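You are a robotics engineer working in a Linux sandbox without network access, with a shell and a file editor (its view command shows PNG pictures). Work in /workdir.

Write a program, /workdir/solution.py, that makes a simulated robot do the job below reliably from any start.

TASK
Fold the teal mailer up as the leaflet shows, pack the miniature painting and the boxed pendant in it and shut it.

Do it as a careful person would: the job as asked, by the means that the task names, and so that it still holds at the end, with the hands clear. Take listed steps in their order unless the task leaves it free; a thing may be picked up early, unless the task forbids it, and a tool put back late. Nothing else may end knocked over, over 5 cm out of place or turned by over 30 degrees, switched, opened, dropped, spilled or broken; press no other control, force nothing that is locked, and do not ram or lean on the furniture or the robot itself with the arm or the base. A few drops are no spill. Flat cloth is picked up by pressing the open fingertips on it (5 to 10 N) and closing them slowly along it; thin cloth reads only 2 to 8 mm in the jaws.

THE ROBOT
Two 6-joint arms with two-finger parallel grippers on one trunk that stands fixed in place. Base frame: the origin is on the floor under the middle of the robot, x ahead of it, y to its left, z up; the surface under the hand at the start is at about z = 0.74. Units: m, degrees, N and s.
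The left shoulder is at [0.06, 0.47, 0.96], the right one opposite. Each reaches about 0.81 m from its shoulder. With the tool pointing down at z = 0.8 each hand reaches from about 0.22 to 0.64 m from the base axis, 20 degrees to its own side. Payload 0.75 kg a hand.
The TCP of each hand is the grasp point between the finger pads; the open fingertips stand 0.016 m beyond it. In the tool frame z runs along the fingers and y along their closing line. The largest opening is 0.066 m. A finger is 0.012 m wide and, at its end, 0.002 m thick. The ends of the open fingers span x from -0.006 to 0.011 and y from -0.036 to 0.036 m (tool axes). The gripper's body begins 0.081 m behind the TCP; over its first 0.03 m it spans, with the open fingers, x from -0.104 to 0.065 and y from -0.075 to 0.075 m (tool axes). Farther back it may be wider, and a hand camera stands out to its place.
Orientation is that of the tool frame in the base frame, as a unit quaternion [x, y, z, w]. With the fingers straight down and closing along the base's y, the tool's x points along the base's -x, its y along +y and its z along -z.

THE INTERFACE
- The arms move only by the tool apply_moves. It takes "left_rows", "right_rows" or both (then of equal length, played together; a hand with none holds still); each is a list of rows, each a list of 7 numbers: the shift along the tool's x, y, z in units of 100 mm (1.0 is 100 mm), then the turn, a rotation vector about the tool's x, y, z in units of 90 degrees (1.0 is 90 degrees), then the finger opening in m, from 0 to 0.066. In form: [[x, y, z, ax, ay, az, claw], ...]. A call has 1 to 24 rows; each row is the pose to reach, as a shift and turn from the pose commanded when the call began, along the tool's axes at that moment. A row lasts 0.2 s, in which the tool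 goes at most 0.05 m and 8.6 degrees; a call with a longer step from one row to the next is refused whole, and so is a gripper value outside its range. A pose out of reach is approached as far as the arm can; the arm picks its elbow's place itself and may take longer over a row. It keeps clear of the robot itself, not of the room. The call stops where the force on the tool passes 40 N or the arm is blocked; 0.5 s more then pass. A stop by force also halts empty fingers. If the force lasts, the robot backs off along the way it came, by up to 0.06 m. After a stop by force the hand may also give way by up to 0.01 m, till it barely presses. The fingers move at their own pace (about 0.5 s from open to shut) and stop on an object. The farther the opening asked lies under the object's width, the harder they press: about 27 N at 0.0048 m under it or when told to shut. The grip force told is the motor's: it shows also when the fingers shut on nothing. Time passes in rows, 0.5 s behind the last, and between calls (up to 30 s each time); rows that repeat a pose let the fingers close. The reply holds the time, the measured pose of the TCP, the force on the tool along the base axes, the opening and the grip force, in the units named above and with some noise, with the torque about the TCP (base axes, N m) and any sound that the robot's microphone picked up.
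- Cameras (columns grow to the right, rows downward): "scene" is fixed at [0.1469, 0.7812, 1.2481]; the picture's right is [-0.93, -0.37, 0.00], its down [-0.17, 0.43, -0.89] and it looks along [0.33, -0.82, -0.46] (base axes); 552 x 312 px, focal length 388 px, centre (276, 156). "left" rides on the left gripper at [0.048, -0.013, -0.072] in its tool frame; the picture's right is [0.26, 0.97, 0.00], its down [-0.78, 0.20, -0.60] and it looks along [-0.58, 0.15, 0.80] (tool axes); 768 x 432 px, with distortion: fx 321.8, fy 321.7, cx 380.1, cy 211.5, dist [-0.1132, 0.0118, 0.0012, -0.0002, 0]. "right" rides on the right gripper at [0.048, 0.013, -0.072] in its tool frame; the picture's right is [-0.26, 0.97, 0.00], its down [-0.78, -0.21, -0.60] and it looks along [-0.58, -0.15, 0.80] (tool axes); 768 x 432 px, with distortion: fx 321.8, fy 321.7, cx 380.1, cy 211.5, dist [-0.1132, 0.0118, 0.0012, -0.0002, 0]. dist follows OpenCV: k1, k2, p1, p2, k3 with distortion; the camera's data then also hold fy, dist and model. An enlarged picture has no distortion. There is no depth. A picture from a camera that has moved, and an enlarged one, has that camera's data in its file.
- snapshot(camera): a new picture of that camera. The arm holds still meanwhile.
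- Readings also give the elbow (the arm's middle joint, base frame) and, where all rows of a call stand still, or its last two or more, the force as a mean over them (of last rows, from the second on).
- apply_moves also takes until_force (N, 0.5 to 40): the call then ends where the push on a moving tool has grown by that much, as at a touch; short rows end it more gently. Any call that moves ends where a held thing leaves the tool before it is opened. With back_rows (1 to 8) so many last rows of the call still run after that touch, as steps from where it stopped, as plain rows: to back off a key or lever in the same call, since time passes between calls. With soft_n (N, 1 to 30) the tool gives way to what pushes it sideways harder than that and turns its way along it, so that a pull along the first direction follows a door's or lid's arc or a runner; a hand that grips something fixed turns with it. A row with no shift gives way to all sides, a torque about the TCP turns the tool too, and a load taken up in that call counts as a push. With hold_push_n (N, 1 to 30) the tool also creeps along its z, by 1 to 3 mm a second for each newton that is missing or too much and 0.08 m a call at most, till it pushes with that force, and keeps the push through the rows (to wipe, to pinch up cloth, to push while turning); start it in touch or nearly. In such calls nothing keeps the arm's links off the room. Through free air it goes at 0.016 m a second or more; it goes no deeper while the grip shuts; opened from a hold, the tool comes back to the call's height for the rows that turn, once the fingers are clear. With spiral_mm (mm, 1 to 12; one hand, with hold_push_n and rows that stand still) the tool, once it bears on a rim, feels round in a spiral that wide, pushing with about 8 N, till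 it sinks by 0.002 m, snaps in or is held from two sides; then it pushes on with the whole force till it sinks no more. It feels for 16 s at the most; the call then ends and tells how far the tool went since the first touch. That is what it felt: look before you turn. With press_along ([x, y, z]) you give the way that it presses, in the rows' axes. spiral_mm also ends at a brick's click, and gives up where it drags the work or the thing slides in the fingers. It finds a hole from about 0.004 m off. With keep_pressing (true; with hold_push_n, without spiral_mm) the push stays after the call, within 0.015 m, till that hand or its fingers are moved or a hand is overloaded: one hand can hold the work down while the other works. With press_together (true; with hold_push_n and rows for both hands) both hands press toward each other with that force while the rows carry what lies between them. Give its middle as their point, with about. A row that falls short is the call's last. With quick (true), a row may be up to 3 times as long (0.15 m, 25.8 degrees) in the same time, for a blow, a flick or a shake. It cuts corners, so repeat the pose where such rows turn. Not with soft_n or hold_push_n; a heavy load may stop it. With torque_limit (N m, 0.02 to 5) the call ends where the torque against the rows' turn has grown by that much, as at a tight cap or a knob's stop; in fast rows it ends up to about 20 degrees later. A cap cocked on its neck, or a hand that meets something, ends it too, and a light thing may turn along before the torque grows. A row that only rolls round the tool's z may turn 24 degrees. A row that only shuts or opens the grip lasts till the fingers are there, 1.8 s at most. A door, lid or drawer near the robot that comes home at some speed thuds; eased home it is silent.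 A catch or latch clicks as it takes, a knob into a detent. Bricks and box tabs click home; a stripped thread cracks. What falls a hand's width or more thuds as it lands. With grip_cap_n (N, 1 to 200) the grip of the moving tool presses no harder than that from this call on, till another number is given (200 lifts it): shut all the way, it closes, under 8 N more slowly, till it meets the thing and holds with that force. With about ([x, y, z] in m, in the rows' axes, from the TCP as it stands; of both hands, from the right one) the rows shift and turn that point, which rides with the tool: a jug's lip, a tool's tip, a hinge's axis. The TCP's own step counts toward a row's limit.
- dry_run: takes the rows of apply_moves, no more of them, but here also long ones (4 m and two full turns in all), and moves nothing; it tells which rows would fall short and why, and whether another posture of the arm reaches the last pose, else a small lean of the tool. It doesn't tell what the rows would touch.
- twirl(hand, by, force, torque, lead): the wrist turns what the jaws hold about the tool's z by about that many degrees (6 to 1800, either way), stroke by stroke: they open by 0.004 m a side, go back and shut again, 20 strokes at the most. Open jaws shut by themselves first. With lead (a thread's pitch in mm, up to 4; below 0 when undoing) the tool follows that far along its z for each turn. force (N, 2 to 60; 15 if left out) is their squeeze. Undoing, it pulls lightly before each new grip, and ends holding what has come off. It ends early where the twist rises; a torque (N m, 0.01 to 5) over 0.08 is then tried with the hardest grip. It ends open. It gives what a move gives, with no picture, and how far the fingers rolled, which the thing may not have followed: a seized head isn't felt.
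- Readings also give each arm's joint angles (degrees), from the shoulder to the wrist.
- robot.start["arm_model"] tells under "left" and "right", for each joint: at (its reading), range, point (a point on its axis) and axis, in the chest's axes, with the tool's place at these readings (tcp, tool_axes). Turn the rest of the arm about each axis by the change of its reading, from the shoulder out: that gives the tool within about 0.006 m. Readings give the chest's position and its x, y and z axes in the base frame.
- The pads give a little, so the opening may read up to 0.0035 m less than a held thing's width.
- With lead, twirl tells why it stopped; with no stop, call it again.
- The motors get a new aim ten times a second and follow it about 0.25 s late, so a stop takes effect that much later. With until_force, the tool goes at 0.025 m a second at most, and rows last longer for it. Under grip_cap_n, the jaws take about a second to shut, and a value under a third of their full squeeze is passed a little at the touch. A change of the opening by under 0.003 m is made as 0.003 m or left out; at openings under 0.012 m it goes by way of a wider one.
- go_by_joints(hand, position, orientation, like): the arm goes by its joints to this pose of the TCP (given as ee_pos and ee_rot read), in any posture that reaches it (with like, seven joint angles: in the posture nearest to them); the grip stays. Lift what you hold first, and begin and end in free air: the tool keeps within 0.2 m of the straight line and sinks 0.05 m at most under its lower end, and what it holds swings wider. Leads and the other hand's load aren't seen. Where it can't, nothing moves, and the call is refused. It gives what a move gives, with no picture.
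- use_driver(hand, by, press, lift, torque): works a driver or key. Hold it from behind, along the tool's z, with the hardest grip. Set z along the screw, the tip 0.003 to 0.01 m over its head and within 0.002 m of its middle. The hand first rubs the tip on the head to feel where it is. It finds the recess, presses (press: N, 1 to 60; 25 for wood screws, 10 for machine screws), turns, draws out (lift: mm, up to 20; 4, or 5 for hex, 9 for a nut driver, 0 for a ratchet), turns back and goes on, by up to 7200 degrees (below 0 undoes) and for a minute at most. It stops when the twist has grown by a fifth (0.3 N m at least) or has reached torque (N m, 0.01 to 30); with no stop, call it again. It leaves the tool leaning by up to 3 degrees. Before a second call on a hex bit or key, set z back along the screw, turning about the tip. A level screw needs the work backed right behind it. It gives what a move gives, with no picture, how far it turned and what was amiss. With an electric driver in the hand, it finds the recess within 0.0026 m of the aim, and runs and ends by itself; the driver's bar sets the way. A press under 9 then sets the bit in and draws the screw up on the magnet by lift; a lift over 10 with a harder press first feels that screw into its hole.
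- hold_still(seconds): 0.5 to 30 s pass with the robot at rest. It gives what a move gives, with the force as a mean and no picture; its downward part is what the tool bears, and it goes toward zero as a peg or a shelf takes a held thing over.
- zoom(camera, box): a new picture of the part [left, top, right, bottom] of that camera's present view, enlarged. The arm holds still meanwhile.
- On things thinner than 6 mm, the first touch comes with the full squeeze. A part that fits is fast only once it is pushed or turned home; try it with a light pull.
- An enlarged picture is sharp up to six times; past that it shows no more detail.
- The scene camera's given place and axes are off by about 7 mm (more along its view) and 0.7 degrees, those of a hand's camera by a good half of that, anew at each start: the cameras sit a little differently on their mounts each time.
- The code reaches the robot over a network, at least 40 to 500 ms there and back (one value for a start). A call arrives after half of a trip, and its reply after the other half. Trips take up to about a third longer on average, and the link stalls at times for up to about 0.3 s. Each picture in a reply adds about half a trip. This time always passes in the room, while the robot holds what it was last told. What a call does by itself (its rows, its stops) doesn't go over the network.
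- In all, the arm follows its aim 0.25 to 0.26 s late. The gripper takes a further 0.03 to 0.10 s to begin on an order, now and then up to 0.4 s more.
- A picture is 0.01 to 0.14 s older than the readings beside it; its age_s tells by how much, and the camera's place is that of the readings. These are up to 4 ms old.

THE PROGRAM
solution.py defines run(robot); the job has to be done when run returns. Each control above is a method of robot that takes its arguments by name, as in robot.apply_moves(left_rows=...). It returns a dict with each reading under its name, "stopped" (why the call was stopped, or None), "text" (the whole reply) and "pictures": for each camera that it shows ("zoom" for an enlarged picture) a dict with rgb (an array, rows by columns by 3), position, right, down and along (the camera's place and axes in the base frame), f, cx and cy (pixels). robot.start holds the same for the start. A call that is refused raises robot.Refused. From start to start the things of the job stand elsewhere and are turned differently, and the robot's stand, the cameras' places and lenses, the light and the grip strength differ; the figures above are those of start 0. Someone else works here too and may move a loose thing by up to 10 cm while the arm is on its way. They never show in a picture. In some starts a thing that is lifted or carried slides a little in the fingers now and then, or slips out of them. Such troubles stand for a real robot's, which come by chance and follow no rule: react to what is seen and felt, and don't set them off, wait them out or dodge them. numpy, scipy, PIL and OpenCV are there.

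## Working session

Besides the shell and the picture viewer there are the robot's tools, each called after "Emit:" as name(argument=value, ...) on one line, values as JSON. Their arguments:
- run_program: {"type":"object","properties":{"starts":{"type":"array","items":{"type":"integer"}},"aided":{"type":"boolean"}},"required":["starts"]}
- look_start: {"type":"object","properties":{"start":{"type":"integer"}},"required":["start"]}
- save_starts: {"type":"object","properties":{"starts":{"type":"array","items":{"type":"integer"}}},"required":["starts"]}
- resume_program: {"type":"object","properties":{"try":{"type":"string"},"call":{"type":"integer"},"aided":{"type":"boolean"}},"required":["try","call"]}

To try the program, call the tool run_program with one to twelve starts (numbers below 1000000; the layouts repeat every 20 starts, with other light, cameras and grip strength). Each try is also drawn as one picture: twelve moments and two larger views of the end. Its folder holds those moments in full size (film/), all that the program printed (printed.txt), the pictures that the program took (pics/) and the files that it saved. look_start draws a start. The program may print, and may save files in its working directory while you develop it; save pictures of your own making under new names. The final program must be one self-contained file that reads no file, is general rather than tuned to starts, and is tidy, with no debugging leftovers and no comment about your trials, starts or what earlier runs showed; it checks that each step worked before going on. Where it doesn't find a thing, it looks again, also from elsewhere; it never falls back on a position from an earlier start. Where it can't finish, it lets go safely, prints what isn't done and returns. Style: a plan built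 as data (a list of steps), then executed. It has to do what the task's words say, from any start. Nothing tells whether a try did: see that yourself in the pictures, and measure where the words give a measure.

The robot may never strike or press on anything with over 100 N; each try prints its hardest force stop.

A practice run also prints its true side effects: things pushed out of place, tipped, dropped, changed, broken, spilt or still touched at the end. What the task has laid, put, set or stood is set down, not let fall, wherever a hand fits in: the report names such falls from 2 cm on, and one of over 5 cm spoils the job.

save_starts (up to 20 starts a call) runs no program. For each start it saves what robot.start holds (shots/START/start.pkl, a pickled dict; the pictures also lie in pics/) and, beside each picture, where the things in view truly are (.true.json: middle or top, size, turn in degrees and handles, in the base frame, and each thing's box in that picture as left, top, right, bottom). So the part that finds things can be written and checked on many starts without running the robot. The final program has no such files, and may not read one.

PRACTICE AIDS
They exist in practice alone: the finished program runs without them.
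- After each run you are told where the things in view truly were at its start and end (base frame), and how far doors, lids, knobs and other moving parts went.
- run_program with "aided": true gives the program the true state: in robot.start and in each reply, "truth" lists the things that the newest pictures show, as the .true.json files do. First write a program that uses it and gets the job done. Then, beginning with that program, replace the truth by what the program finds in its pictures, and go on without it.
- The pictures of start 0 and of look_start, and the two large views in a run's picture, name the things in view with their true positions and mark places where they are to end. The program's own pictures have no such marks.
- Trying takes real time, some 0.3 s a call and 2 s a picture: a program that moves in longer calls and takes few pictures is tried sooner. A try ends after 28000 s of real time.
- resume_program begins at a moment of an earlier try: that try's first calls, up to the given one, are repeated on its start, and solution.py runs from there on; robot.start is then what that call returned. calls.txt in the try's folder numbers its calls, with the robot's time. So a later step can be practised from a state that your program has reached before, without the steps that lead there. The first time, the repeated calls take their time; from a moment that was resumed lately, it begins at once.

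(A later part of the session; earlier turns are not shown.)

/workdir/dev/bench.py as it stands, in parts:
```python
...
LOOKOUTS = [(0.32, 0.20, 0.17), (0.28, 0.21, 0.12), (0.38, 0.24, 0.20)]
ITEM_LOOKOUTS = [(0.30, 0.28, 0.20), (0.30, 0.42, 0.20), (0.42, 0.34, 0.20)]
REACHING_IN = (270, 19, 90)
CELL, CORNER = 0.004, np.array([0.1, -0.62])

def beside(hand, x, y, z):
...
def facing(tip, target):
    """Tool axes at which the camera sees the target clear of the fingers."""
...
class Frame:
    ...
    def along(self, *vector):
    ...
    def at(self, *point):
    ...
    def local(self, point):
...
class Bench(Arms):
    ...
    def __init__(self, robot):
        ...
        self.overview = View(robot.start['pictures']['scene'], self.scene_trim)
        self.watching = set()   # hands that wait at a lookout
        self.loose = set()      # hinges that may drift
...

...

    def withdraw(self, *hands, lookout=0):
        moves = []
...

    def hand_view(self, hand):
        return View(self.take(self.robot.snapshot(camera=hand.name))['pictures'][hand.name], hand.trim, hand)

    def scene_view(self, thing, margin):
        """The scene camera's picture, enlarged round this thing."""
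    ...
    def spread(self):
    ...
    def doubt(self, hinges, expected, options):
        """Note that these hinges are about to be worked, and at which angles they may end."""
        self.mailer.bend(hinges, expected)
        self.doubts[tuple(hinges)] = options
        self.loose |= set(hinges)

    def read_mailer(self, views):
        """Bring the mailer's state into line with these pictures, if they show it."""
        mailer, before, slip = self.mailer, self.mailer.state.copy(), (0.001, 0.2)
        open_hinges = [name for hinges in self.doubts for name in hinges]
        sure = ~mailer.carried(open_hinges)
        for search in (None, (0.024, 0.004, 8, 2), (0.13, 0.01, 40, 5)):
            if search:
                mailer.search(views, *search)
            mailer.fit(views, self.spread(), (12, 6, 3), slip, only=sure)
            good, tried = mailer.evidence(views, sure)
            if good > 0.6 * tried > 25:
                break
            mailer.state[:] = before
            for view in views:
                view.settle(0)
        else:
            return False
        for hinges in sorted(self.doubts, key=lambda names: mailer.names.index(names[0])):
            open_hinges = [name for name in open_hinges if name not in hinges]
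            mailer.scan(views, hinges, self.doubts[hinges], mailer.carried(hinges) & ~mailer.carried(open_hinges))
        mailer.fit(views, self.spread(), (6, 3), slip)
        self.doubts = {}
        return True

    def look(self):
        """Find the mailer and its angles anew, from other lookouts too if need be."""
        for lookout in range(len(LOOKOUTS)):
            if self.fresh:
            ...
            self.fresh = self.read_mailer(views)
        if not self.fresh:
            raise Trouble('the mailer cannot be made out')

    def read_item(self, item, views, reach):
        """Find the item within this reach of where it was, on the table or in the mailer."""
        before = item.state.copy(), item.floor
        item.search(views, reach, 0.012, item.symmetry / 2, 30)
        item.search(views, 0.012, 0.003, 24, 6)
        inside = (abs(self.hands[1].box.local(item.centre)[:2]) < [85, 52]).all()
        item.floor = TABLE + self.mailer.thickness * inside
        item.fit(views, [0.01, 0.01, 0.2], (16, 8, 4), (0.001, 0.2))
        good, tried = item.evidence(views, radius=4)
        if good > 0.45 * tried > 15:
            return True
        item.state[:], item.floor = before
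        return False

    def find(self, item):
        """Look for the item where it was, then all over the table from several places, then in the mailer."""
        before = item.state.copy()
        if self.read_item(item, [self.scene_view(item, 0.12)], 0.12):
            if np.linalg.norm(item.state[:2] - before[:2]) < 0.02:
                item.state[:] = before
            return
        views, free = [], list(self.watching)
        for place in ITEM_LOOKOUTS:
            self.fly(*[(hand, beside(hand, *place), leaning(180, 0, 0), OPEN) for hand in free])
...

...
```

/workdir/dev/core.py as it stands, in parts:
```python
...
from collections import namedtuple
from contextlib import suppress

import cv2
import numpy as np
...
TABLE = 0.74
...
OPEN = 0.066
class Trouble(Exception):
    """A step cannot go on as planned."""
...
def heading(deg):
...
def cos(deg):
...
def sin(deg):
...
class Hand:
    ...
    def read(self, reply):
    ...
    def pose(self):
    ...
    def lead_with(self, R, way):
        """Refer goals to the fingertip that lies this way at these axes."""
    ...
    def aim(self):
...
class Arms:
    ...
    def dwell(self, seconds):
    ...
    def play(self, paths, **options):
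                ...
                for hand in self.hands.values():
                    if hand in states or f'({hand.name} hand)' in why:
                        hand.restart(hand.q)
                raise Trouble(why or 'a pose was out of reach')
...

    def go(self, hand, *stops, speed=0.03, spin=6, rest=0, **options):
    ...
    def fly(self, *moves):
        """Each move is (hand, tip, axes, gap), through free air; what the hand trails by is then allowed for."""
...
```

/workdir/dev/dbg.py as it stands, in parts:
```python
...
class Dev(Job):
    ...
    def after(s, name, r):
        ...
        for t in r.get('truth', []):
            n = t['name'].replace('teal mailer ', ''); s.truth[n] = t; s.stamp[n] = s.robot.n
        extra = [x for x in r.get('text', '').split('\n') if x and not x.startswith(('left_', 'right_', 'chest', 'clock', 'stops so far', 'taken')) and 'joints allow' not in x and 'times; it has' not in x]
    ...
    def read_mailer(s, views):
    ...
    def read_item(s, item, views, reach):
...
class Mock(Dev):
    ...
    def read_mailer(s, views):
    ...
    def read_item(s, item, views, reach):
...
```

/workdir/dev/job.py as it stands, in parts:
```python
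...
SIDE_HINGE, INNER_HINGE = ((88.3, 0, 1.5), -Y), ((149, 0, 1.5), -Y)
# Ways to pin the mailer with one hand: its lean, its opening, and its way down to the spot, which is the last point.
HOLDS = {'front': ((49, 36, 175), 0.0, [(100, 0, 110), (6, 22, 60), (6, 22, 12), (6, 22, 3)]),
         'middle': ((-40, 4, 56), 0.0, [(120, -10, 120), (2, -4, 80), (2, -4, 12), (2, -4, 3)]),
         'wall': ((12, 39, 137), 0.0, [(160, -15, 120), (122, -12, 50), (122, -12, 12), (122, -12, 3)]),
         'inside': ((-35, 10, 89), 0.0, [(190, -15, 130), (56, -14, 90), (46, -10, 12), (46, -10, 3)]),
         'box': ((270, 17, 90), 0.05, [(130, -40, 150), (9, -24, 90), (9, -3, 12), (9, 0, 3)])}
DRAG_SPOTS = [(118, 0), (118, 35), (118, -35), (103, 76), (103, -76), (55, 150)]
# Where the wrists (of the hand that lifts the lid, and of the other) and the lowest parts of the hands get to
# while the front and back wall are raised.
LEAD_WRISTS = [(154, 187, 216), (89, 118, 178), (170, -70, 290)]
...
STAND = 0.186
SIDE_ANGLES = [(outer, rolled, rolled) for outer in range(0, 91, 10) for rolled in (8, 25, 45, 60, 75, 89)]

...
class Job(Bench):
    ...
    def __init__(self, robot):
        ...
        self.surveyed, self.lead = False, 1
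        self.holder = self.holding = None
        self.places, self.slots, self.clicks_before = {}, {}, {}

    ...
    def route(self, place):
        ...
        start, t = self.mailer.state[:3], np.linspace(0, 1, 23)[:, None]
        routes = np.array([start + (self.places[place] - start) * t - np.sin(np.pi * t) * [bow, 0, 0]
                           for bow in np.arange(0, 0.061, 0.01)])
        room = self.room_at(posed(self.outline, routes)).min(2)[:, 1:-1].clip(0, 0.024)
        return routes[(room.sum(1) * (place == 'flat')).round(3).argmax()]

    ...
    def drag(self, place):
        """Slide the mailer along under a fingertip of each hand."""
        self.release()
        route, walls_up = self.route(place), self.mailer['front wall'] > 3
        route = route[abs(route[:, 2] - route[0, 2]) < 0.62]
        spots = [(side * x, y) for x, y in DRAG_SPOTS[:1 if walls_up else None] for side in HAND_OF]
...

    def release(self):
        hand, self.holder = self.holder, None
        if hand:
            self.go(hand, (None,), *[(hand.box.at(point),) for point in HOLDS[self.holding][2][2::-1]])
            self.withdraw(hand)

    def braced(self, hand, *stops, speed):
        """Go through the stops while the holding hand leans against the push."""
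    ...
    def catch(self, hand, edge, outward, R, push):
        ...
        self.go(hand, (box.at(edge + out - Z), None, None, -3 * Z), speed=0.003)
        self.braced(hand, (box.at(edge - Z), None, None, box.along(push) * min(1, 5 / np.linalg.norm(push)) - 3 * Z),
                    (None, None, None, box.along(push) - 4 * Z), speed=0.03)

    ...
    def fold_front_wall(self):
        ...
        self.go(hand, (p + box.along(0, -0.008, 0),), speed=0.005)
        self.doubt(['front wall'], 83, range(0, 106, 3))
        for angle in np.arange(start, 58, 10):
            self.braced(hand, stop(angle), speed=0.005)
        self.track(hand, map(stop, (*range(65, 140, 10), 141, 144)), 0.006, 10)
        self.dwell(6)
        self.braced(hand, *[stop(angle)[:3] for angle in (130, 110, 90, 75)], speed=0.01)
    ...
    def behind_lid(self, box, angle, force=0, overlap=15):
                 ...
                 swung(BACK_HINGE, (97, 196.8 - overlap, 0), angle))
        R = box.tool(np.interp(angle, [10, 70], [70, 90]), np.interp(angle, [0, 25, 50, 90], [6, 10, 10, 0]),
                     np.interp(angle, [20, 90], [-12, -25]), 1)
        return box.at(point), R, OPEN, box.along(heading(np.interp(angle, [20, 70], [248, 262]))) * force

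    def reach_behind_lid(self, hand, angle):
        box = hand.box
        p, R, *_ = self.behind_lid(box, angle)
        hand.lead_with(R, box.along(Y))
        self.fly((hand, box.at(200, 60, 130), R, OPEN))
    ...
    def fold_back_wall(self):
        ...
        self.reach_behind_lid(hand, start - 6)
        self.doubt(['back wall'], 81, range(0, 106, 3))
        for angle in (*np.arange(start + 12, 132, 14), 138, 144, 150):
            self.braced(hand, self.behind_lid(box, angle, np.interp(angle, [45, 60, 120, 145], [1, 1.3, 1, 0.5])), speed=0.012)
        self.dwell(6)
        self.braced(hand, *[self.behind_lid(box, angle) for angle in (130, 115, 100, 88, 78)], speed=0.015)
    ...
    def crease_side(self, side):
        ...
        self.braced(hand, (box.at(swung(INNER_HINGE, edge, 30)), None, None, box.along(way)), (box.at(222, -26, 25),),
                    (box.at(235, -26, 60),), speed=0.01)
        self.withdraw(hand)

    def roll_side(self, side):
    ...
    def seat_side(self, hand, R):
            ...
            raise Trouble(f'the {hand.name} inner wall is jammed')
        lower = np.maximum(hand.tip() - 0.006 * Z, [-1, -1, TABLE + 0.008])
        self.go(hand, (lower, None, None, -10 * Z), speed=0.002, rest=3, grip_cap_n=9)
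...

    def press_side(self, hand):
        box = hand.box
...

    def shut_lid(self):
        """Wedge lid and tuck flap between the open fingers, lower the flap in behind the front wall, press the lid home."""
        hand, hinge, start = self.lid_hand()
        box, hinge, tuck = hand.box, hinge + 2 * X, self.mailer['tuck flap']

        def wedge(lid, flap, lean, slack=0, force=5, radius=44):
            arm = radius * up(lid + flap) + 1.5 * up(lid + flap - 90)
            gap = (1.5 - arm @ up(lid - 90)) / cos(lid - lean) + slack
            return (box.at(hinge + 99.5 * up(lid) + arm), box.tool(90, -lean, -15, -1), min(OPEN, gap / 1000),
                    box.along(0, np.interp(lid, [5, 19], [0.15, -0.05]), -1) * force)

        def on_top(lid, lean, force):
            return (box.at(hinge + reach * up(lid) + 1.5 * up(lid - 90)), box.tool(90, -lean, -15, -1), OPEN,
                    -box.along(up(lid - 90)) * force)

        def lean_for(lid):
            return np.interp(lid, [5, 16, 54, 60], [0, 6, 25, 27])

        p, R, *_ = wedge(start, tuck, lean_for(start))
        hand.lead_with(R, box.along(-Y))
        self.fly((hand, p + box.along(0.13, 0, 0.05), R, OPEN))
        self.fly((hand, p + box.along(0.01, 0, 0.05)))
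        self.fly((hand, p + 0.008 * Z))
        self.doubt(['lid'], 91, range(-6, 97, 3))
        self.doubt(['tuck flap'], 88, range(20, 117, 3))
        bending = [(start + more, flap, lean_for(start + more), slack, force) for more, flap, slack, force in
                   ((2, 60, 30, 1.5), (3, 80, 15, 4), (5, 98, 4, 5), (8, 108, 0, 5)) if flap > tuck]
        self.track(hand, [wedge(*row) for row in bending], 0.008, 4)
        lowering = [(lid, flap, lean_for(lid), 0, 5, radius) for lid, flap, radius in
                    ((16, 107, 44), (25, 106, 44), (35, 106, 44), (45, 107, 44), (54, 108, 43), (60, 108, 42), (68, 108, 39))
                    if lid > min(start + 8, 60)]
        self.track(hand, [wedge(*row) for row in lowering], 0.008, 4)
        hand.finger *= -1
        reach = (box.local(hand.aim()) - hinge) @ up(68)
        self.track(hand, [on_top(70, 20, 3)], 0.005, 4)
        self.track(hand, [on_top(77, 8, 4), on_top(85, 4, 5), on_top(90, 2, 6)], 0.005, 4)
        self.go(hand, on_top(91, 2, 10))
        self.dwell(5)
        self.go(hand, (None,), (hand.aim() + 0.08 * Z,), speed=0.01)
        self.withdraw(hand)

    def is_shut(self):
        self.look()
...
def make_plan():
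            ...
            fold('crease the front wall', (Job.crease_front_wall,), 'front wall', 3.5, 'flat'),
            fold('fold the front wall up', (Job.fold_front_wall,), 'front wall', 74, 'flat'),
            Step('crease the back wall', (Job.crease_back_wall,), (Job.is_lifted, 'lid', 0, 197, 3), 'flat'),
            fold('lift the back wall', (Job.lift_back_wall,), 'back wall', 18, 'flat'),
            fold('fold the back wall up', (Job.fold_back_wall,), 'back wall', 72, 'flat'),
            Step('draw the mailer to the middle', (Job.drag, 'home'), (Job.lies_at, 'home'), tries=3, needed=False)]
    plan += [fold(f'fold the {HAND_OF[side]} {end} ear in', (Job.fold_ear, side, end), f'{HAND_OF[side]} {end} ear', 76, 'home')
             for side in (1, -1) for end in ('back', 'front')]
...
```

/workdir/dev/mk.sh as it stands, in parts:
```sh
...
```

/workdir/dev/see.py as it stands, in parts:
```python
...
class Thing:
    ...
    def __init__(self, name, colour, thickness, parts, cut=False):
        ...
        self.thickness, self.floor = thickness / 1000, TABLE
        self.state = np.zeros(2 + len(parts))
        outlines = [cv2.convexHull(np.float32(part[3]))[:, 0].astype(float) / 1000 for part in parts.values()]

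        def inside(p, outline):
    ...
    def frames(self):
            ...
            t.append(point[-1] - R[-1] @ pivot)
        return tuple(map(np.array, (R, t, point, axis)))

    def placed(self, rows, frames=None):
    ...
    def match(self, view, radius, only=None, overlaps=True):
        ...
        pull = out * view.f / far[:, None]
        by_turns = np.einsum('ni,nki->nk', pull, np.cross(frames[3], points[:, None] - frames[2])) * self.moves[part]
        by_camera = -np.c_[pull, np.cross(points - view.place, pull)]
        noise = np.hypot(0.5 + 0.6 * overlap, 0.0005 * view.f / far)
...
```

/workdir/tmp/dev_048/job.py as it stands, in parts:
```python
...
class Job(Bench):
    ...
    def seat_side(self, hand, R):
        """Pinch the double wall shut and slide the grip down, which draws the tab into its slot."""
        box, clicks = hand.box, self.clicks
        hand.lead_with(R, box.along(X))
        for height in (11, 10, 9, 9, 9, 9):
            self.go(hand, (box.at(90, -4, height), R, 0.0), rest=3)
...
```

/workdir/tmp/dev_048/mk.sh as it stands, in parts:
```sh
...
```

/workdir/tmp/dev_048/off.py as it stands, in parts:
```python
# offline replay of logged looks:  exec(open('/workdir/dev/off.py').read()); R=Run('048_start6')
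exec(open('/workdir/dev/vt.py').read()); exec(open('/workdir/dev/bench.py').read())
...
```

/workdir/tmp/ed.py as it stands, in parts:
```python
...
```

View /workdir/tmp/m.png

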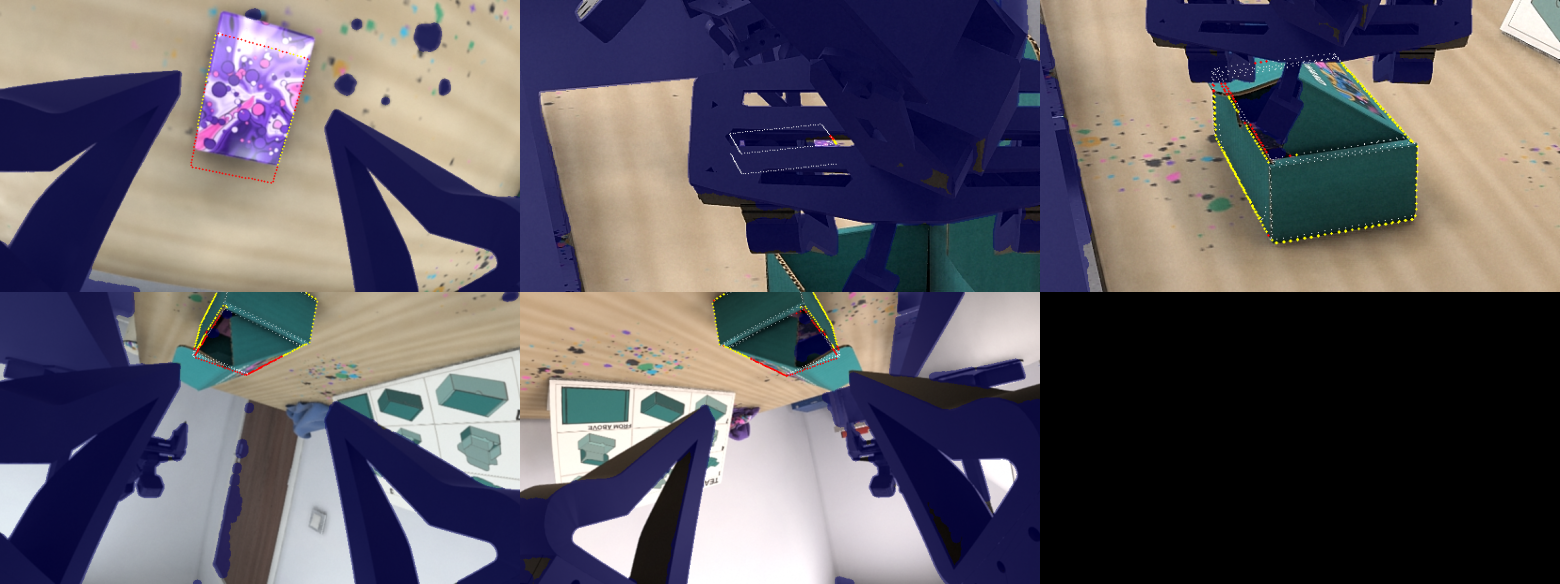

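```bash
cd /workdir && cp -r dev tmp/dev_050 && cat > tmp/p1.py <<'EOF'
exec(open('tmp/ed.py').read())
# ---- core: only the hand that fell short starts anew
sub(C, """                    if hand in states or f'({hand.name} hand)' in why:
""", """                    if why and hand in states or re.search(rf'{hand.name} hand(\\)| out of reach)', reply['text']):
""")
# ---- see: tipped state
sub(S, """        self.state = np.zeros(2 + len(parts))
""", """        self.state = np.zeros(2 + len(parts))
        self.lying = 0      # the part that lies flat on the table
""")
sub(S, """        return tuple(map(np.array, (R, t, point, axis)))
""", """        R, t, point, axis = map(np.array, (R, t, point, axis))
        if self.lying:
            back, pivot = R[0] @ R[self.lying].T, point[self.lying].copy()
            R, t = back @ R, (t - pivot) @ back.T + pivot
            point[1:], axis[1:] = (point[1:] - pivot) @ back.T + pivot, axis[1:] @ back.T
        return R, t, point, axis
""")
sub(S, """        by_turns = np.einsum('ni,nki->nk', pull, np.cross(frames[3], points[:, None] - frames[2])) * self.moves[part]
""", """        moves = self.moves[part] - 1.0 * (self.moves[self.lying] & ~self.moves[0])
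        by_turns = np.einsum('ni,nki->nk', pull, np.cross(frames[3], points[:, None] - frames[2])) * moves
""")
rep(B, "    def read_mailer(self, views):", "    def look(self):", '''    def read_mailer(self, views):
        """Bring the mailer's state into line with these pictures, if they show it."""
        mailer, before, slip = self.mailer, self.mailer.state.copy(), (0.001, 0.2)
        open_hinges = [name for hinges in self.doubts for name in hinges]
        sure = ~mailer.carried(open_hinges)
        tipped = [mailer.names.index('back wall')] * bool(5 < mailer['back wall'] < 60)    # the lid outweighs the base
        for search, mailer.lying in product((None, (0.024, 0.004, 8, 2), (0.13, 0.01, 40, 5)), (0, *tipped)):
            if search:
                mailer.search(views, *search)
            mailer.fit(views, self.spread(), (12, 6, 3), slip, only=sure)
            good, tried = mailer.evidence(views, sure)
            if good > 0.6 * tried > 25:
                break
            mailer.state[:], mailer.lying = before, 0
            for view in views:
                view.settle(0)
        else:
            return False
        for hinges in sorted(self.doubts, key=lambda names: mailer.names.index(names[0])):
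            open_hinges = [name for name in open_hinges if name not in hinges]
            mailer.scan(views, hinges, self.doubts[hinges], mailer.carried(hinges) & ~mailer.carried(open_hinges))
        mailer.fit(views, self.spread(), (6, 3), slip)
        self.doubts, mailer.lying = {}, 0
        return True

''')
sub(C, "from contextlib import suppress\n", "from contextlib import suppress\nfrom itertools import product\n")
rep(B, "    def read_item(self, item, views, reach):", "    def find(self, item):", '''    def read_item(self, item, views, reach):
        """Find the item where it was or within this reach of there, on the table or in the mailer."""
        best = before = 0.45, item.state.copy(), item.floor
        for moved in (False, True):
            if moved:
                item.search(views, reach, 0.012, item.symmetry / 2, 30)
                item.search(views, 0.012, 0.003, 24, 6)
            inside = (abs(self.hands[1].box.local(item.centre)[:2]) < [85, 52]).all()
            item.floor = TABLE + self.mailer.thickness * inside
            item.fit(views, [0.01, 0.01, 0.2], (32, 16, 8, 4), (0.001, 0.2))
            good, tried = item.evidence(views, radius=4)
            if tried > 33 and good / tried > best[0] + 0.15 * (not moved):
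                best = good / tried, item.state.copy(), item.floor
            item.state[:] = before[1]
            for view in views:
                view.settle(0)
        _, item.state[:], item.floor = best
        return best is not before

''')
EOF
python3 tmp/p1.py; cat > tmp/t15.py <<'EOF'
exec(open('/workdir/dev/off.py').read())
import time
ims=[]
for s in (3,8,10):
    R=Run(f'050_start{s}')
    for e in [e for e in R.log if e['kind']=='mailer' and not e['ok']][:3]:
        V=R.setup(e); M=R.J.mailer; t=time.time(); ok=R.J.read_mailer(V); M.lying=2
        print(s,e['n'],ok,M.state[:3]*[1000,1000,57.3],round(M['back wall']),round(M['lid']),e['before'][:3]*[1000,1000,57.3],e['truth']['teal mailer'].get('tilt'),e['truth']['back wall']['now'],[tuple(map(int,M.evidence([v]))) for v in V],round(time.time()-t,1))
        if len(ims)<3*(1+(3,8,10).index(s)): ims+=[overlay(M,v) for v in V]
        M.lying=0
sheet(ims,3,520)
for s in (1,2,3,5,8,10,11,14):
    R=Run(f'050_start{s}'); o=''
    for e in R.log:
        if e['kind']!='item' or len(e['views'])<1 or e['reach']>.2: continue
        V=R.setup(e); it=R.J.items[e['thing']]; ok=R.J.read_item(it,V,e['reach']); d=(it.state-e['after'])*[1000,1000,57.3]
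        if ok!=e['ok'] or np.hypot(*d[:2])>1.5: o+=f" {e['n']}:{e['ok']}->{ok} {d.round(1)}"
    print(s,o)
EOF
python3 tmp/t15.py
```

```text
3 198 True [363.91  -3.44 -87.93] 28 0 [364.21  -4.94 -87.57] 27 27.0 [(309, 364), (221, 287), (259, 317)] 0.2
3 202 True [364.5   -3.46 -87.89] 28 0 [364.21  -4.94 -87.57] 27 27.0 [(288, 341), (265, 316), (278, 325)] 0.2
3 206 True [363.76  -3.61 -87.94] 28 0 [364.21  -4.94 -87.57] 27 27.0 [(276, 321), (248, 326), (272, 334)] 0.2
8 219 True [359.94   3.25 -90.49] 28 0 [360.51   2.34 -90.31] 27 26.6 [(185, 218), (253, 328), (255, 303)] 0.2
8 223 True [360.3    3.51 -90.43] 27 0 [360.51   2.34 -90.31] 27 26.6 [(239, 241), (279, 332), (274, 310)] 0.2
8 227 True [359.92   2.94 -90.47] 28 0 [360.51   2.34 -90.31] 27 26.6 [(309, 340), (268, 347), (260, 332)] 0.2
10 224 True [349.15  32.04 -68.71] 27 0 [348.97  30.26 -68.64] 27 26.9 [(271, 309), (165, 190), (308, 337)] 0.2
10 228 True [348.98  31.24 -68.78] 27 0 [348.97  30.26 -68.64] 27 26.9 [(282, 313), (227, 314), (127, 229)] 0.2
10 232 True [348.89  31.86 -68.78] 27 0 [348.97  30.26 -68.64] 27 26.9 [(286, 321), (167, 203), (284, 337)] 0.2
1  58:True->True [-0.7 -1.8 -0. ] 304:True->True [-0.7 -1.8 -0.1] 584:True->True [-0.7 -1.8 -0. ]
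2 
3  75:True->True [-1.2  2.7  0.1]
5  28:True->True [-0.1 -2.7  0.1] 48:True->True [-1.6 -2.8  0.2]
8 
10  49:True->True [0.1 1.6 0.1] 69:True->True [-0.5  2.2  0. ]
11 
14  335:True->True [ 2.6 -1.9 -2.9] 637:False->True [0.1 0.1 0. ]
```

View /workdir/tmp/m.png

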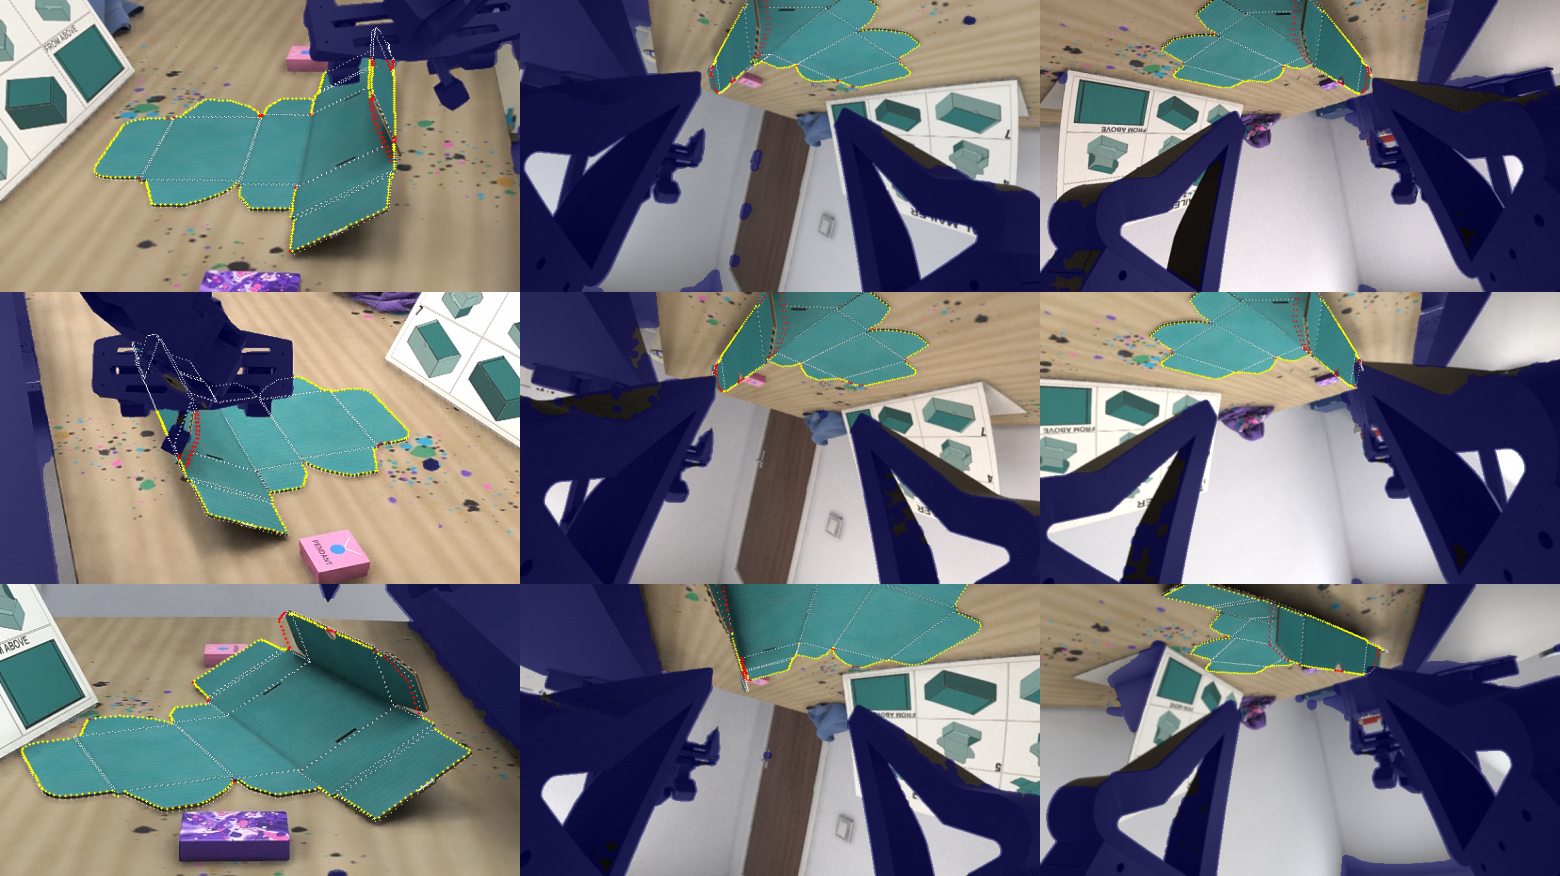

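```bash
cd /workdir && cat > tmp/t16.py <<'EOF'
exec(open('/workdir/dev/off.py').read())
import time
for name,ns in (('050_start14',(750,)),('050_start1',(653,672,729))):
  R=Run(name)
  for n in ns:
    e=R.entry(n); V=R.setup(e); M=R.J.mailer; R.J.read_mailer(V)
    for only in (M.carried(['lid']),None):
        t=time.time(); tab=[]
        for lid in range(31,92,5):
            row=[]
            for tf in range(40,116,8):
                M.bend(['lid','tuck flap'],[lid,tf]); g,tr=M.evidence(V,only,4,overlaps=True); row.append(g-.4*tr)
            tab.append(row)
        tab=np.array(tab); i,j=np.unravel_index(tab.argmax(),tab.shape)
        print(name,n,'best',31+5*i,40+8*j,tab.max().round(),'shut',tab[-1,6].round(),'truth',e['truth']['lid']['now'],e['truth']['tuck flap']['now'],round(time.time()-t,1))
        if n==750: print(tab.round().astype(int))
EOF
python3 tmp/t16.py
```

```text
050_start14 750 best 51 56 47.0 shut 11.0 truth 53.2 49.3 0.7
[[-116 -121 -120 -124 -131 -138 -124 -112 -120 -116]
 [-111 -108 -109 -120 -117 -117  -95 -106 -100  -88]
 [ -72  -70  -74  -78  -78  -56  -71  -67  -57  -57]
 [ -61  -66  -66  -43  -49  -54  -56  -54  -54  -56]
 [  13   32   47    4  -17  -20  -14  -27  -17  -21]
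 [ -36  -59  -43  -28  -40  -52  -39  -44  -40  -44]
 [ -57  -62  -53  -49  -48  -53  -47  -31  -30  -26]
 [ -66  -58  -60  -60  -60  -58  -57  -30  -24  -30]
 [ -65  -66  -65  -67  -66  -56  -63  -34  -22  -25]
 [ -65  -66  -60  -61  -64  -62  -54  -29  -16  -27]
 [ -54  -54  -53  -54  -52  -52   18   -7   -7  -12]
 [ -39  -39  -38  -36  -33  -26   35    8    9    9]
 [ -30  -24  -24  -20  -20   -3   11   11   11   11]]
050_start14 750 best 51 56 218.0 shut 159.0 truth 53.2 49.3 1.7
[[ 50  46  46  42  35  29  43  59  49  51]
 [ 70  73  72  61  64  66  89  78  84  95]
 [105 107 103  99 104 129 112 114 123 122]
 [104  99 100 134 124 111 111 114 113 111]
 [177 204 218 165 135 123 136 135 146 141]
 [138 103 108 112  92  77  93 108 115 119]
 [ 94  81  80  76  72  64  68 111 125 138]
 [ 65  66  58  52  46  48  48 101 150 134]
 [ 50  44  41  34  30  33  33  90 145 138]
 [ 47  43  45  40  31  28  42 130 160 144]
 [ 39  35  33  27  22  18 100 143 164 150]
 [ 31  28  26  24  23  28 142 141 144 145]
 [ 44  49  48  52  55  87 159 159 159 159]]
050_start1 653 best 51 56 134.0 shut 35.0 truth 52.8 52.0 0.7
050_start1 653 best 51 56 323.0 shut 194.0 truth 52.8 52.0 1.8
050_start1 672 best 51 48 172.0 shut 50.0 truth 53.5 48.0 0.8
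050_start1 672 best 51 48 360.0 shut 217.0 truth 53.5 48.0 1.9
050_start1 729 best 51 64 157.0 shut 3.0 truth 53.5 60.7 0.8
050_start1 729 best 51 64 381.0 shut 200.0 truth 53.5 60.7 1.9
```

```bash
cd /workdir && cat > tmp/p2.py <<'EOF'
exec(open('tmp/ed.py').read())
# route
sub(J, """        routes = np.array([start + (self.places[place] - start) * t - np.sin(np.pi * t) * [bow, 0, 0]
                           for bow in np.arange(0, 0.061, 0.01)])
""", """        way = self.places[place] - start
        routes = np.array([start + way * t - np.sin(np.pi * t) * [bow, 0, 0]
                           for bow in np.arange(0, min(0.061, 0.001 + 0.5 * np.linalg.norm(way * [1, 1, 0.2])), 0.01)])
""")
# catch
sub(J, """        self.braced(hand, (box.at(edge - Z), None, None, box.along(push) * min(1, 5 / np.linalg.norm(push)) - 3 * Z),
""", """        edge[2] = min(box.local(hand.tip())[2] - 0.8, 2)
        self.braced(hand, (box.at(edge), None, None, box.along(push) * min(1, 5 / np.linalg.norm(push)) - 3 * Z),
""")
# walls
sub(J, """        self.doubt(['front wall'], 83, range(0, 106, 3))
""", """        self.doubt(['front wall'], 83, range(0, 106, 3))
        self.loose |= {'left front ear', 'right front ear'}
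""")
sub(J, """141, 144)), 0.006, 10)
        self.dwell(6)""", """141, 144)), 0.006, 10)
        self.dwell(9)""")
sub(J, """np.interp(angle, [0, 25, 50, 90], [6, 10, 10, 0]),
                     np.interp(angle, [20, 90], [-12, -25]), 1)
        return box.at(point), R, OPEN, box.along(heading(np.interp(angle, [20, 70], [248, 262]))) * force
""", """np.interp(angle, [0, 25, 50, 90, 100, 135], [6, 10, 10, 0, 0, 12]),
                     np.interp(angle, [20, 90], [-12, -25]), 1)
        return (box.at(point), R, np.interp(angle, [105, 130], [OPEN, 0.03]),
                box.along(heading(np.interp(angle, [20, 70], [248, 262]))) * force)
""")
sub(J, """        self.doubt(['back wall'], 81, range(0, 106, 3))
""", """        self.doubt(['back wall'], 81, range(0, 106, 3))
        self.loose |= {'left back ear', 'right back ear'}
""")
sub(J, """[1, 1.3, 1, 0.5])), speed=0.012)
        self.dwell(6)""", """[1, 1.3, 1, 0.5])), speed=0.012)
        self.dwell(12)""")
sub(J, """            fold('fold the front wall up', (Job.fold_front_wall,), 'front wall', 74, 'flat'),
""", """            fold('fold the front wall up', (Job.fold_front_wall,), 'front wall', 72, 'flat'),
            fold('firm up the front wall', (Job.fold_front_wall,), 'front wall', 81, 'flat', tries=2, needed=False),
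""")
sub(J, """(Job.lies_at, 'home'), tries=3, needed=False)]
""", """(Job.lies_at, 'home'), tries=3, needed=False),
            fold('firm up the back wall', (Job.fold_back_wall,), 'back wall', 80, 'home', tries=2, needed=False)]
""")
sub(J, "'back wall', 72, 'flat')", "'back wall', 68, 'flat')")
# lookout after the side crease
rep(B, "    def withdraw(self, *hands, lookout=0):", "    def hand_view", '''    def withdraw(self, *hands, lookout=LOOKOUTS[0], target=None):
        target = self.mailer.centre * [1, 0.5, 1] + [0.02, 0, 0.03] if target is None else target
        moves = []
        for hand in hands:
            hand.finger, hand.squeeze = 0, 0.0
            tip = beside(hand, *lookout)
            moves.append((hand, tip, facing(tip, target), OPEN))
        if moves:
            self.fly(*moves)
        self.watching |= set(hands)

''')
rep(B, "        for lookout in range(len(LOOKOUTS)):", "        if not self.fresh:", '''        for again, lookout in enumerate(LOOKOUTS):
            if self.fresh:
                return
            watchers = [hand for hand in self.hands.values() if hand in self.watching]
            if again:
                self.withdraw(*watchers, lookout=lookout)
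            views = [self.scene_view(self.mailer, 0.12 if again else 0.04), *map(self.hand_view, watchers)]
            self.fresh = self.read_mailer(views)
''')
sub(B, "ITEM_LOOKOUTS = ", "SIDE_LOOKOUT = (0.32, 0.26, 0.17)\nITEM_LOOKOUTS = ")
sub(J, """                    (box.at(235, -26, 60),), speed=0.01)
        self.withdraw(hand)
""", """                    (box.at(235, -26, 60),), speed=0.01)
        self.withdraw(hand, lookout=SIDE_LOOKOUT, target=box.at(130, 0, 0))
""")
# holder and release belong to the bench, so that a search can free both hands
sub(J, """    def release(self):
        hand, self.holder = self.holder, None
        if hand:
            self.go(hand, (None,), *[(hand.box.at(point),) for point in HOLDS[self.holding][2][2::-1]])
            self.withdraw(hand)

""", "")
sub(J, "        self.holder = self.holding = None\n", "")
sub(B, "        self.watching = set()   #", "        self.holder = self.holding = None   # the hand that pins the mailer, and how\n        self.watching = set()   #")
sub(B, "    def hand_view(self, hand):", """    def release(self):
        hand, self.holder = self.holder, None
        if hand:
            self.go(hand, (None,), *[(hand.box.at(point),) for point in HOLDS[self.holding][2][2::-1]])
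            self.withdraw(hand)

    def hand_view(self, hand):""")
s=open(J).read(); i=s.index("# Ways to pin the mailer"); j=s.index("DRAG_SPOTS ="); holds=s[i:j]; open(J,'w').write(s[:i]+s[j:])
sub(B, "CELL, CORNER =", holds+"CELL, CORNER =")
sub(B, """        views, free = [], list(self.watching)
""", """        self.release()
        views, free = [], list(self.hands.values())
""")
# seat
rep(J, "        lower = np.maximum(hand.tip() - 0.006 * Z", "    def press_side", '''        clicks = self.clicks
        for grip, push in ((9, 10), (12, 17)):
            if self.clicks == clicks:
                lower = np.maximum(hand.tip() - 0.006 * Z, [-1, -1, TABLE + 0.008])
                self.go(hand, (lower, None, None, -push * Z), speed=0.002, rest=3, grip_cap_n=grip)
        self.go(hand, (None,))
        hand.finger, hand.gap, hand.goal = 0, 0.009, (hand.pose()[0], R)
        self.go(hand, (None, None, 0.02), (None, None, OPEN), rest=3, grip_cap_n=200)
        self.go(hand, (box.at(92, -6, 45),), (box.at(98, -15, 110),), speed=0.012)
        self.withdraw(hand)

''')
EOF
python3 tmp/p2.py; grep -n "def find" -A22 dev/bench.py | head -60; sed -n 1,166p dev/sim.py | grep -n "grip_cap\|def apply_moves" 
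```

```text
117:    def find_blank(self, views):
118-        blank = self.mailer
119-        blank.state[:3] = 0.4, 0, -np.pi / 2
120-        blank.search(views, 0.24, 0.03, 180, 12)
121-        blank.search(views[:1], 0.04, 0.008, 12, 3)
122-        blank.fit(views[:1], self.spread(), (10, 5, 3))
123-        good, tried = blank.evidence(views[:1])
124-        return good > 0.5 * tried > 30
125-
126-    def calibrate(self, views):
127-        """Learn the arms' and cameras' errors from pictures of the flat blank; tell whether they all agree."""
128-        blank, known = self.mailer, self.mailer.state.copy()
129-        trims = [(hand.trim, ARM_SPREAD) for hand in self.hands.values()] + [(self.scene_trim, SCENE_SPREAD)]
130-
131-        def agrees(view):
132-            good, tried = blank.evidence([view])
133-            return good > 0.7 * tried > 30
134-
135-        for view in views:
136-            blank.search([view], 0.056, 0.008, 12, 3)
137-            angle, seen_at = known[2] - blank.state[2], blank.centre
138-            blank.state[:] = known
139-            view.slip[:] = *(blank.centre + rot_z(angle) @ (view.place - seen_at) - view.place), 0, 0, angle
--
249:    def find(self, item):
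250-        """Look for the item where it was, then all over the table from several places, then in the mailer."""
251-        before = item.state.copy()
252-        if self.read_item(item, [self.scene_view(item, 0.12)], 0.12):
253-            if np.linalg.norm(item.state[:2] - before[:2]) < 0.02:
254-                item.state[:] = before
255-            return
256-        self.release()
257-        views, free = [], list(self.hands.values())
258-        for place in ITEM_LOOKOUTS:
259-            self.fly(*[(hand, beside(hand, *place), leaning(180, 0, 0), OPEN) for hand in free])
260-            views += map(self.hand_view, free)
261-            found = self.find_anywhere(item, views)
262-            if found:
263-                break
264-        self.withdraw(*free)
265-        if not found and self.mailer['back wall'] > 45:
266-            self.fly((free[0], free[0].box.at(125, -60, 120), free[0].box.lean(*REACHING_IN)))
267-            found = self.peek(free[0], item)
268-        if not found:
269-            raise Trouble(f'the {item.name} cannot be found')
270-
271-    def peek(self, hand, item):
--
280:    def find_anywhere(self, item, views):
281-        for y in sorted((0.36, 0, -0.36), key=lambda y: abs(y - item.state[1])):
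282-            item.state[:2] = 0.39, y
283-            if self.read_item(item, views, 0.204):
284-                return True
285-        return False
124:    def apply_moves(s,left_rows=None,right_rows=None,**kw):
126:            if r and 'grip_cap_n' in kw: s.m.actuator(h+'g').forcerange[0]=-2*min(27,kw['grip_cap_n'])
```

```bash
cd /workdir && cat > tmp/p3.py <<'EOF'
exec(open('tmp/ed.py').read())
sub(J, "        clicks = self.clicks\n        for grip", "        for grip")
sub(J, """        box = hand.box
        hand.lead_with(R, box.along(X))
        for height in (11""", """        box, clicks = hand.box, self.clicks
        hand.lead_with(R, box.along(X))
        for height in (11""")
rep(J, "    def shut_lid(self):", "    def is_shut(self):", '''    def shut_lid(self):
        """Wedge lid and tuck flap between the open fingers, lower the flap in behind the front wall, press the lid home."""
        hand, hinge, start = self.lid_hand()
        box, hinge, tuck = hand.box, hinge + 2 * X, self.mailer['tuck flap']

        def wedge(lid, flap, radius=45, slack=0, force=5):
            arm, lean = radius * up(lid + flap) + 1.5 * up(lid + flap - 90), np.interp(lid, [5, 16, 54, 60], [0, 6, 25, 27])
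            gap = (1.5 - arm @ up(lid - 90)) / cos(lid - lean) + slack
            return (box.at(hinge + 99.5 * up(lid) + arm), box.tool(90, -lean, -15, -1), min(OPEN, gap / 1000),
                    box.along(0, np.interp(lid, [5, 19, 45], [0.15, -0.05, 0.2]), -1) * force)

        def on_top(lid, lean, force):
            return (box.at(hinge + 61 * up(lid) + 1.5 * up(lid - 90)), box.tool(90, -lean, -15, -1), OPEN,
                    -box.along(up(lid - 90)) * force)

        def tucked_at(lid, flap):
            self.doubt(['lid', 'tuck flap'], (lid, flap), list(product(range(lid - 15, lid + 16, 3), range(64, 121, 4))))
            self.look()
            return self.mailer['tuck flap']

        p, R, *_ = wedge(start, tuck)
        hand.lead_with(R, box.along(-Y))
        self.fly((hand, p + box.along(0.13, 0, 0.05), R, OPEN))
        self.fly((hand, p + box.along(0.01, 0, 0.05)))
        self.fly((hand, p + 0.008 * Z))
        self.doubt(['lid', 'tuck flap'], (start, tuck), LID_ANGLES)
        self.go(hand, (None,), grip_cap_n=10)
        bending = ((2, 60, 45, 30, 1.5), (3, 80, 45, 15, 4), (5, 98, 45, 4), (8, 109))
        self.track(hand, [wedge(start + more, flap, *rest) for more, flap, *rest in bending if flap > tuck], 0.008, 4)
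        self.track(hand, [wedge(lid, 109) for lid in (16, 25, 35) if lid > start + 8], 0.008, 4)
        for tighter in (0, 3, 6):
            self.track(hand, [wedge(44, 111 + tighter, 43)], 0.006, 4)
            tucked_at(44, 111)
            self.track(hand, [wedge(lid, 114 + tighter, radius) for lid, radius in ((49, 40), (55, 37), (61, 35), (66, 33))], 0.006, 4)
            if tucked_at(66, 113) > 102:
                break
        else:
            raise Trouble('the tuck flap does not go in')
        hand.finger *= -1
        self.doubt(['lid', 'tuck flap'], (91, 88), LID_ANGLES)
        self.go(hand, on_top(68, 20, 3), speed=0.005, grip_cap_n=200)
        self.track(hand, [on_top(77, 8, 4), on_top(85, 4, 5), on_top(90, 2, 6)], 0.005, 4)
        self.go(hand, on_top(91, 2, 10))
        self.dwell(8)
        self.go(hand, (None,), (hand.aim() + 0.08 * Z,), speed=0.01)
        self.withdraw(hand)

''')
sub(J, "SIDE_ANGLES = [", "LID_ANGLES = list(product(range(-5, 95, 3), range(24, 117, 8)))\nSIDE_ANGLES = [")
# a new doubt replaces those about the same hinges
sub(B, """        self.doubts[tuple(hinges)] = options
""", """        self.doubts = {names: angles for names, angles in self.doubts.items() if not set(names) & set(hinges)}
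        self.doubts[tuple(hinges)] = options
""")
EOF
python3 tmp/p3.py; dev/mk.sh; cat dev/loc.py; 
A="angles={'front wall':89,'back wall':90,'left front ear':89,'right front ear':89,'left back ear':89,'right back ear':89,'left outer wall':90,'right outer wall':90,'left wall top':90,'right wall top':90,'left inner wall':89,'right inner wall':89,'left lid wing':95,'right lid wing':95,'tuck flap':45}"
FROM=31 TO=32 timeout 500 python3 dev/loc.py "pose=(.358,0,-90),$A" | tail -8; tail -32 tmp/loc/log.txt | cut -c1-170
```

```text
import sys,os,time; sys.path.insert(0,'/workdir/dev'); import sim, numpy as np
os.makedirs('/workdir/tmp/loc',exist_ok=True); os.chdir('/workdir/tmp/loc')
import types; mod=sys.modules['sol']=types.ModuleType('sol'); G=mod.__dict__; exec(open('/workdir/solution.py').read(),G)
kw=eval(f'dict({sys.argv[1]})') if len(sys.argv)>1 else dict(pose=(.35,-.008,-108))
r=sim.Robot(dq=G.get('DQ6'),**kw); t=time.time()
try: G['run'](r)
finally: r.save(); print('sim',round(r.d.time),'real',round(time.time()-t))
1 {'flat': array([355.,   0., -90.]), 'home': array([355.,   0., -90.])}
1 find the things True x1 [358 -0 -90] bw=91 fw=89 lbe=90 lfe=90 liw=89 llw=95 low=90 lwt=90 rbe=90 rfe=90 riw=89 rlw=95 row=90 rwt=90 tf=45
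     touch [] near [] 
32 shut the lid False x5 [605 -17 -92] bw=92 fw=89 lbe=90 lfe=90 liw=89 llw=95 low=90 lwt=87 l=41 rbe=90 rfe=90 riw=89 rlw=95 row=90 rwt=87 tf=58
     touch ['r:tuck flap', 'r:lid'] near [] {'r reach': 0.59}
step 32, 137 s, real 9 s; shut the lid: the tuck flap does not go in | shut the lid: the right hand cannot reach [ 0.6 -0.   0.9] | shut the lid: the right hand cannot reach [ 0.6 -0.   0.9] | shut the lid: the right hand cannot reach [ 0.6 -0.   0.9] | shut the lid: the right hand cannot reach [ 0.6 -0.   0.9] | shut the lid x5 False
sim 137 real 9
  45    64   mv  r [  2. -40.  81.] e[3.2 3.3 2.3] g41 f[-0.  1. -3.] [578 -16 -91] 
  46    65   mv  r [  2. -42.  74.] e[2.1 2.8 2. ] g41 f[-2.  2. -5.] [579 -15 -91] l=68 tf=61
  47    66   mv  r [  2. -42.  68.] e[ 0.6  0.4 -3. ] g42 f[-3.  2. -6.] [579 -14 -91] l=75 tf=57
  48    68   mv  r [  2. -37.  93.] e[ 3.   0.5 -5.6] g45 f[-0.  1. -5.] [610 -15 -91] l=61 tf=66
  48    68   mv  r [  1. -68.  93.] e[ 3.   0.5 -5.6] g45 f[ 0.  1. -5.] [610 -15 -91] 
  48    68 TROUBLE shut the lid: the right hand cannot reach [ 0.6 -0.   0.9]
  49    69   mv  r [  4. -46.  95.] e[-0.4  0.5  1.1] g45 [610 -15 -91] 
  50    70   mv  r [  4. -46.  95.] e[-0.4  0.5  1.2] g66 [610 -15 -91] l=57
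  51    71   mv  r [ 21. -69. 158.] e[-0.1  0.8  6.3] g66 [605 -17 -92] l=41 tf=58
  53    79   mv  r [ 189. -287.  170.] e[0.2 0.5 0.7] g66 [605 -17 -92] 
  53    79 ACT shut the lid
  55    87   mv  r [132. -62. 177.] e[0.8 1.1 0.1] g66 [605 -17 -92] 
  55    87 TROUBLE shut the lid: the right hand cannot reach [ 0.6 -0.   0.9]
  56    87   mv  r [133. -30. 188.] e[ 0. -0. -0.] g66 [605 -17 -92] 
  57    88   mv  r [133. -30. 188.] e[ 0. -0. -0.] g66 [605 -17 -92] 
  58    90   mv  r [151. -52. 252.] e[-0.2 -1.   3.9] g66 [605 -17 -92] 
  60    98   mv  r [ 193. -278.  170.] e[-0.1 -0.6  0.2] g66 [605 -17 -92] 
  60    98 ACT shut the lid
  62   106   mv  r [132. -62. 177.] e[ 0.5  0.8 -0.2] g66 [605 -17 -92] 
  62   106 TROUBLE shut the lid: the right hand cannot reach [ 0.6 -0.   0.9]
  63   107   mv  r [133. -30. 188.] e[ 0. -0. -0.] g66 [605 -17 -92] 
  64   108   mv  r [133. -30. 188.] e[ 0. -0. -0.] g66 [605 -17 -92] 
  65   110   mv  r [151. -53. 251.] e[-0.3 -1.2  3.8] g66 [605 -17 -92] 
  67   118   mv  r [ 193. -278.  170.] e[-0.1 -0.7  0.1] g66 [605 -17 -92] 
  67   118 ACT shut the lid
  69   126   mv  r [132. -62. 177.] e[ 0.5  0.8 -0.2] g66 [605 -17 -92] 
  69   126 TROUBLE shut the lid: the right hand cannot reach [ 0.6 -0.   0.9]
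  70   126   mv  r [133. -30. 188.] e[ 0. -0. -0.] g66 [605 -17 -92] 
  71   127   mv  r [133. -30. 188.] e[ 0. -0. -0.] g66 [605 -17 -92] 
  72   129   mv  r [151. -53. 251.] e[-0.3 -1.2  3.8] g66 [605 -17 -92] 
  74   137   mv  r [ 193. -278.  170.] e[-0.1 -0.7  0.1] g66 [605 -17 -92] 
  74   137 STEP 32 shut the lid False x5 [605 -17 -92] bw=92 fw=89 lbe=90 lfe=90 liw=89 llw=95 low=90 lwt=87 l=41 rbe=90 rfe=90 riw=89 rlw=95 row=90 rwt=87 tf=58
```

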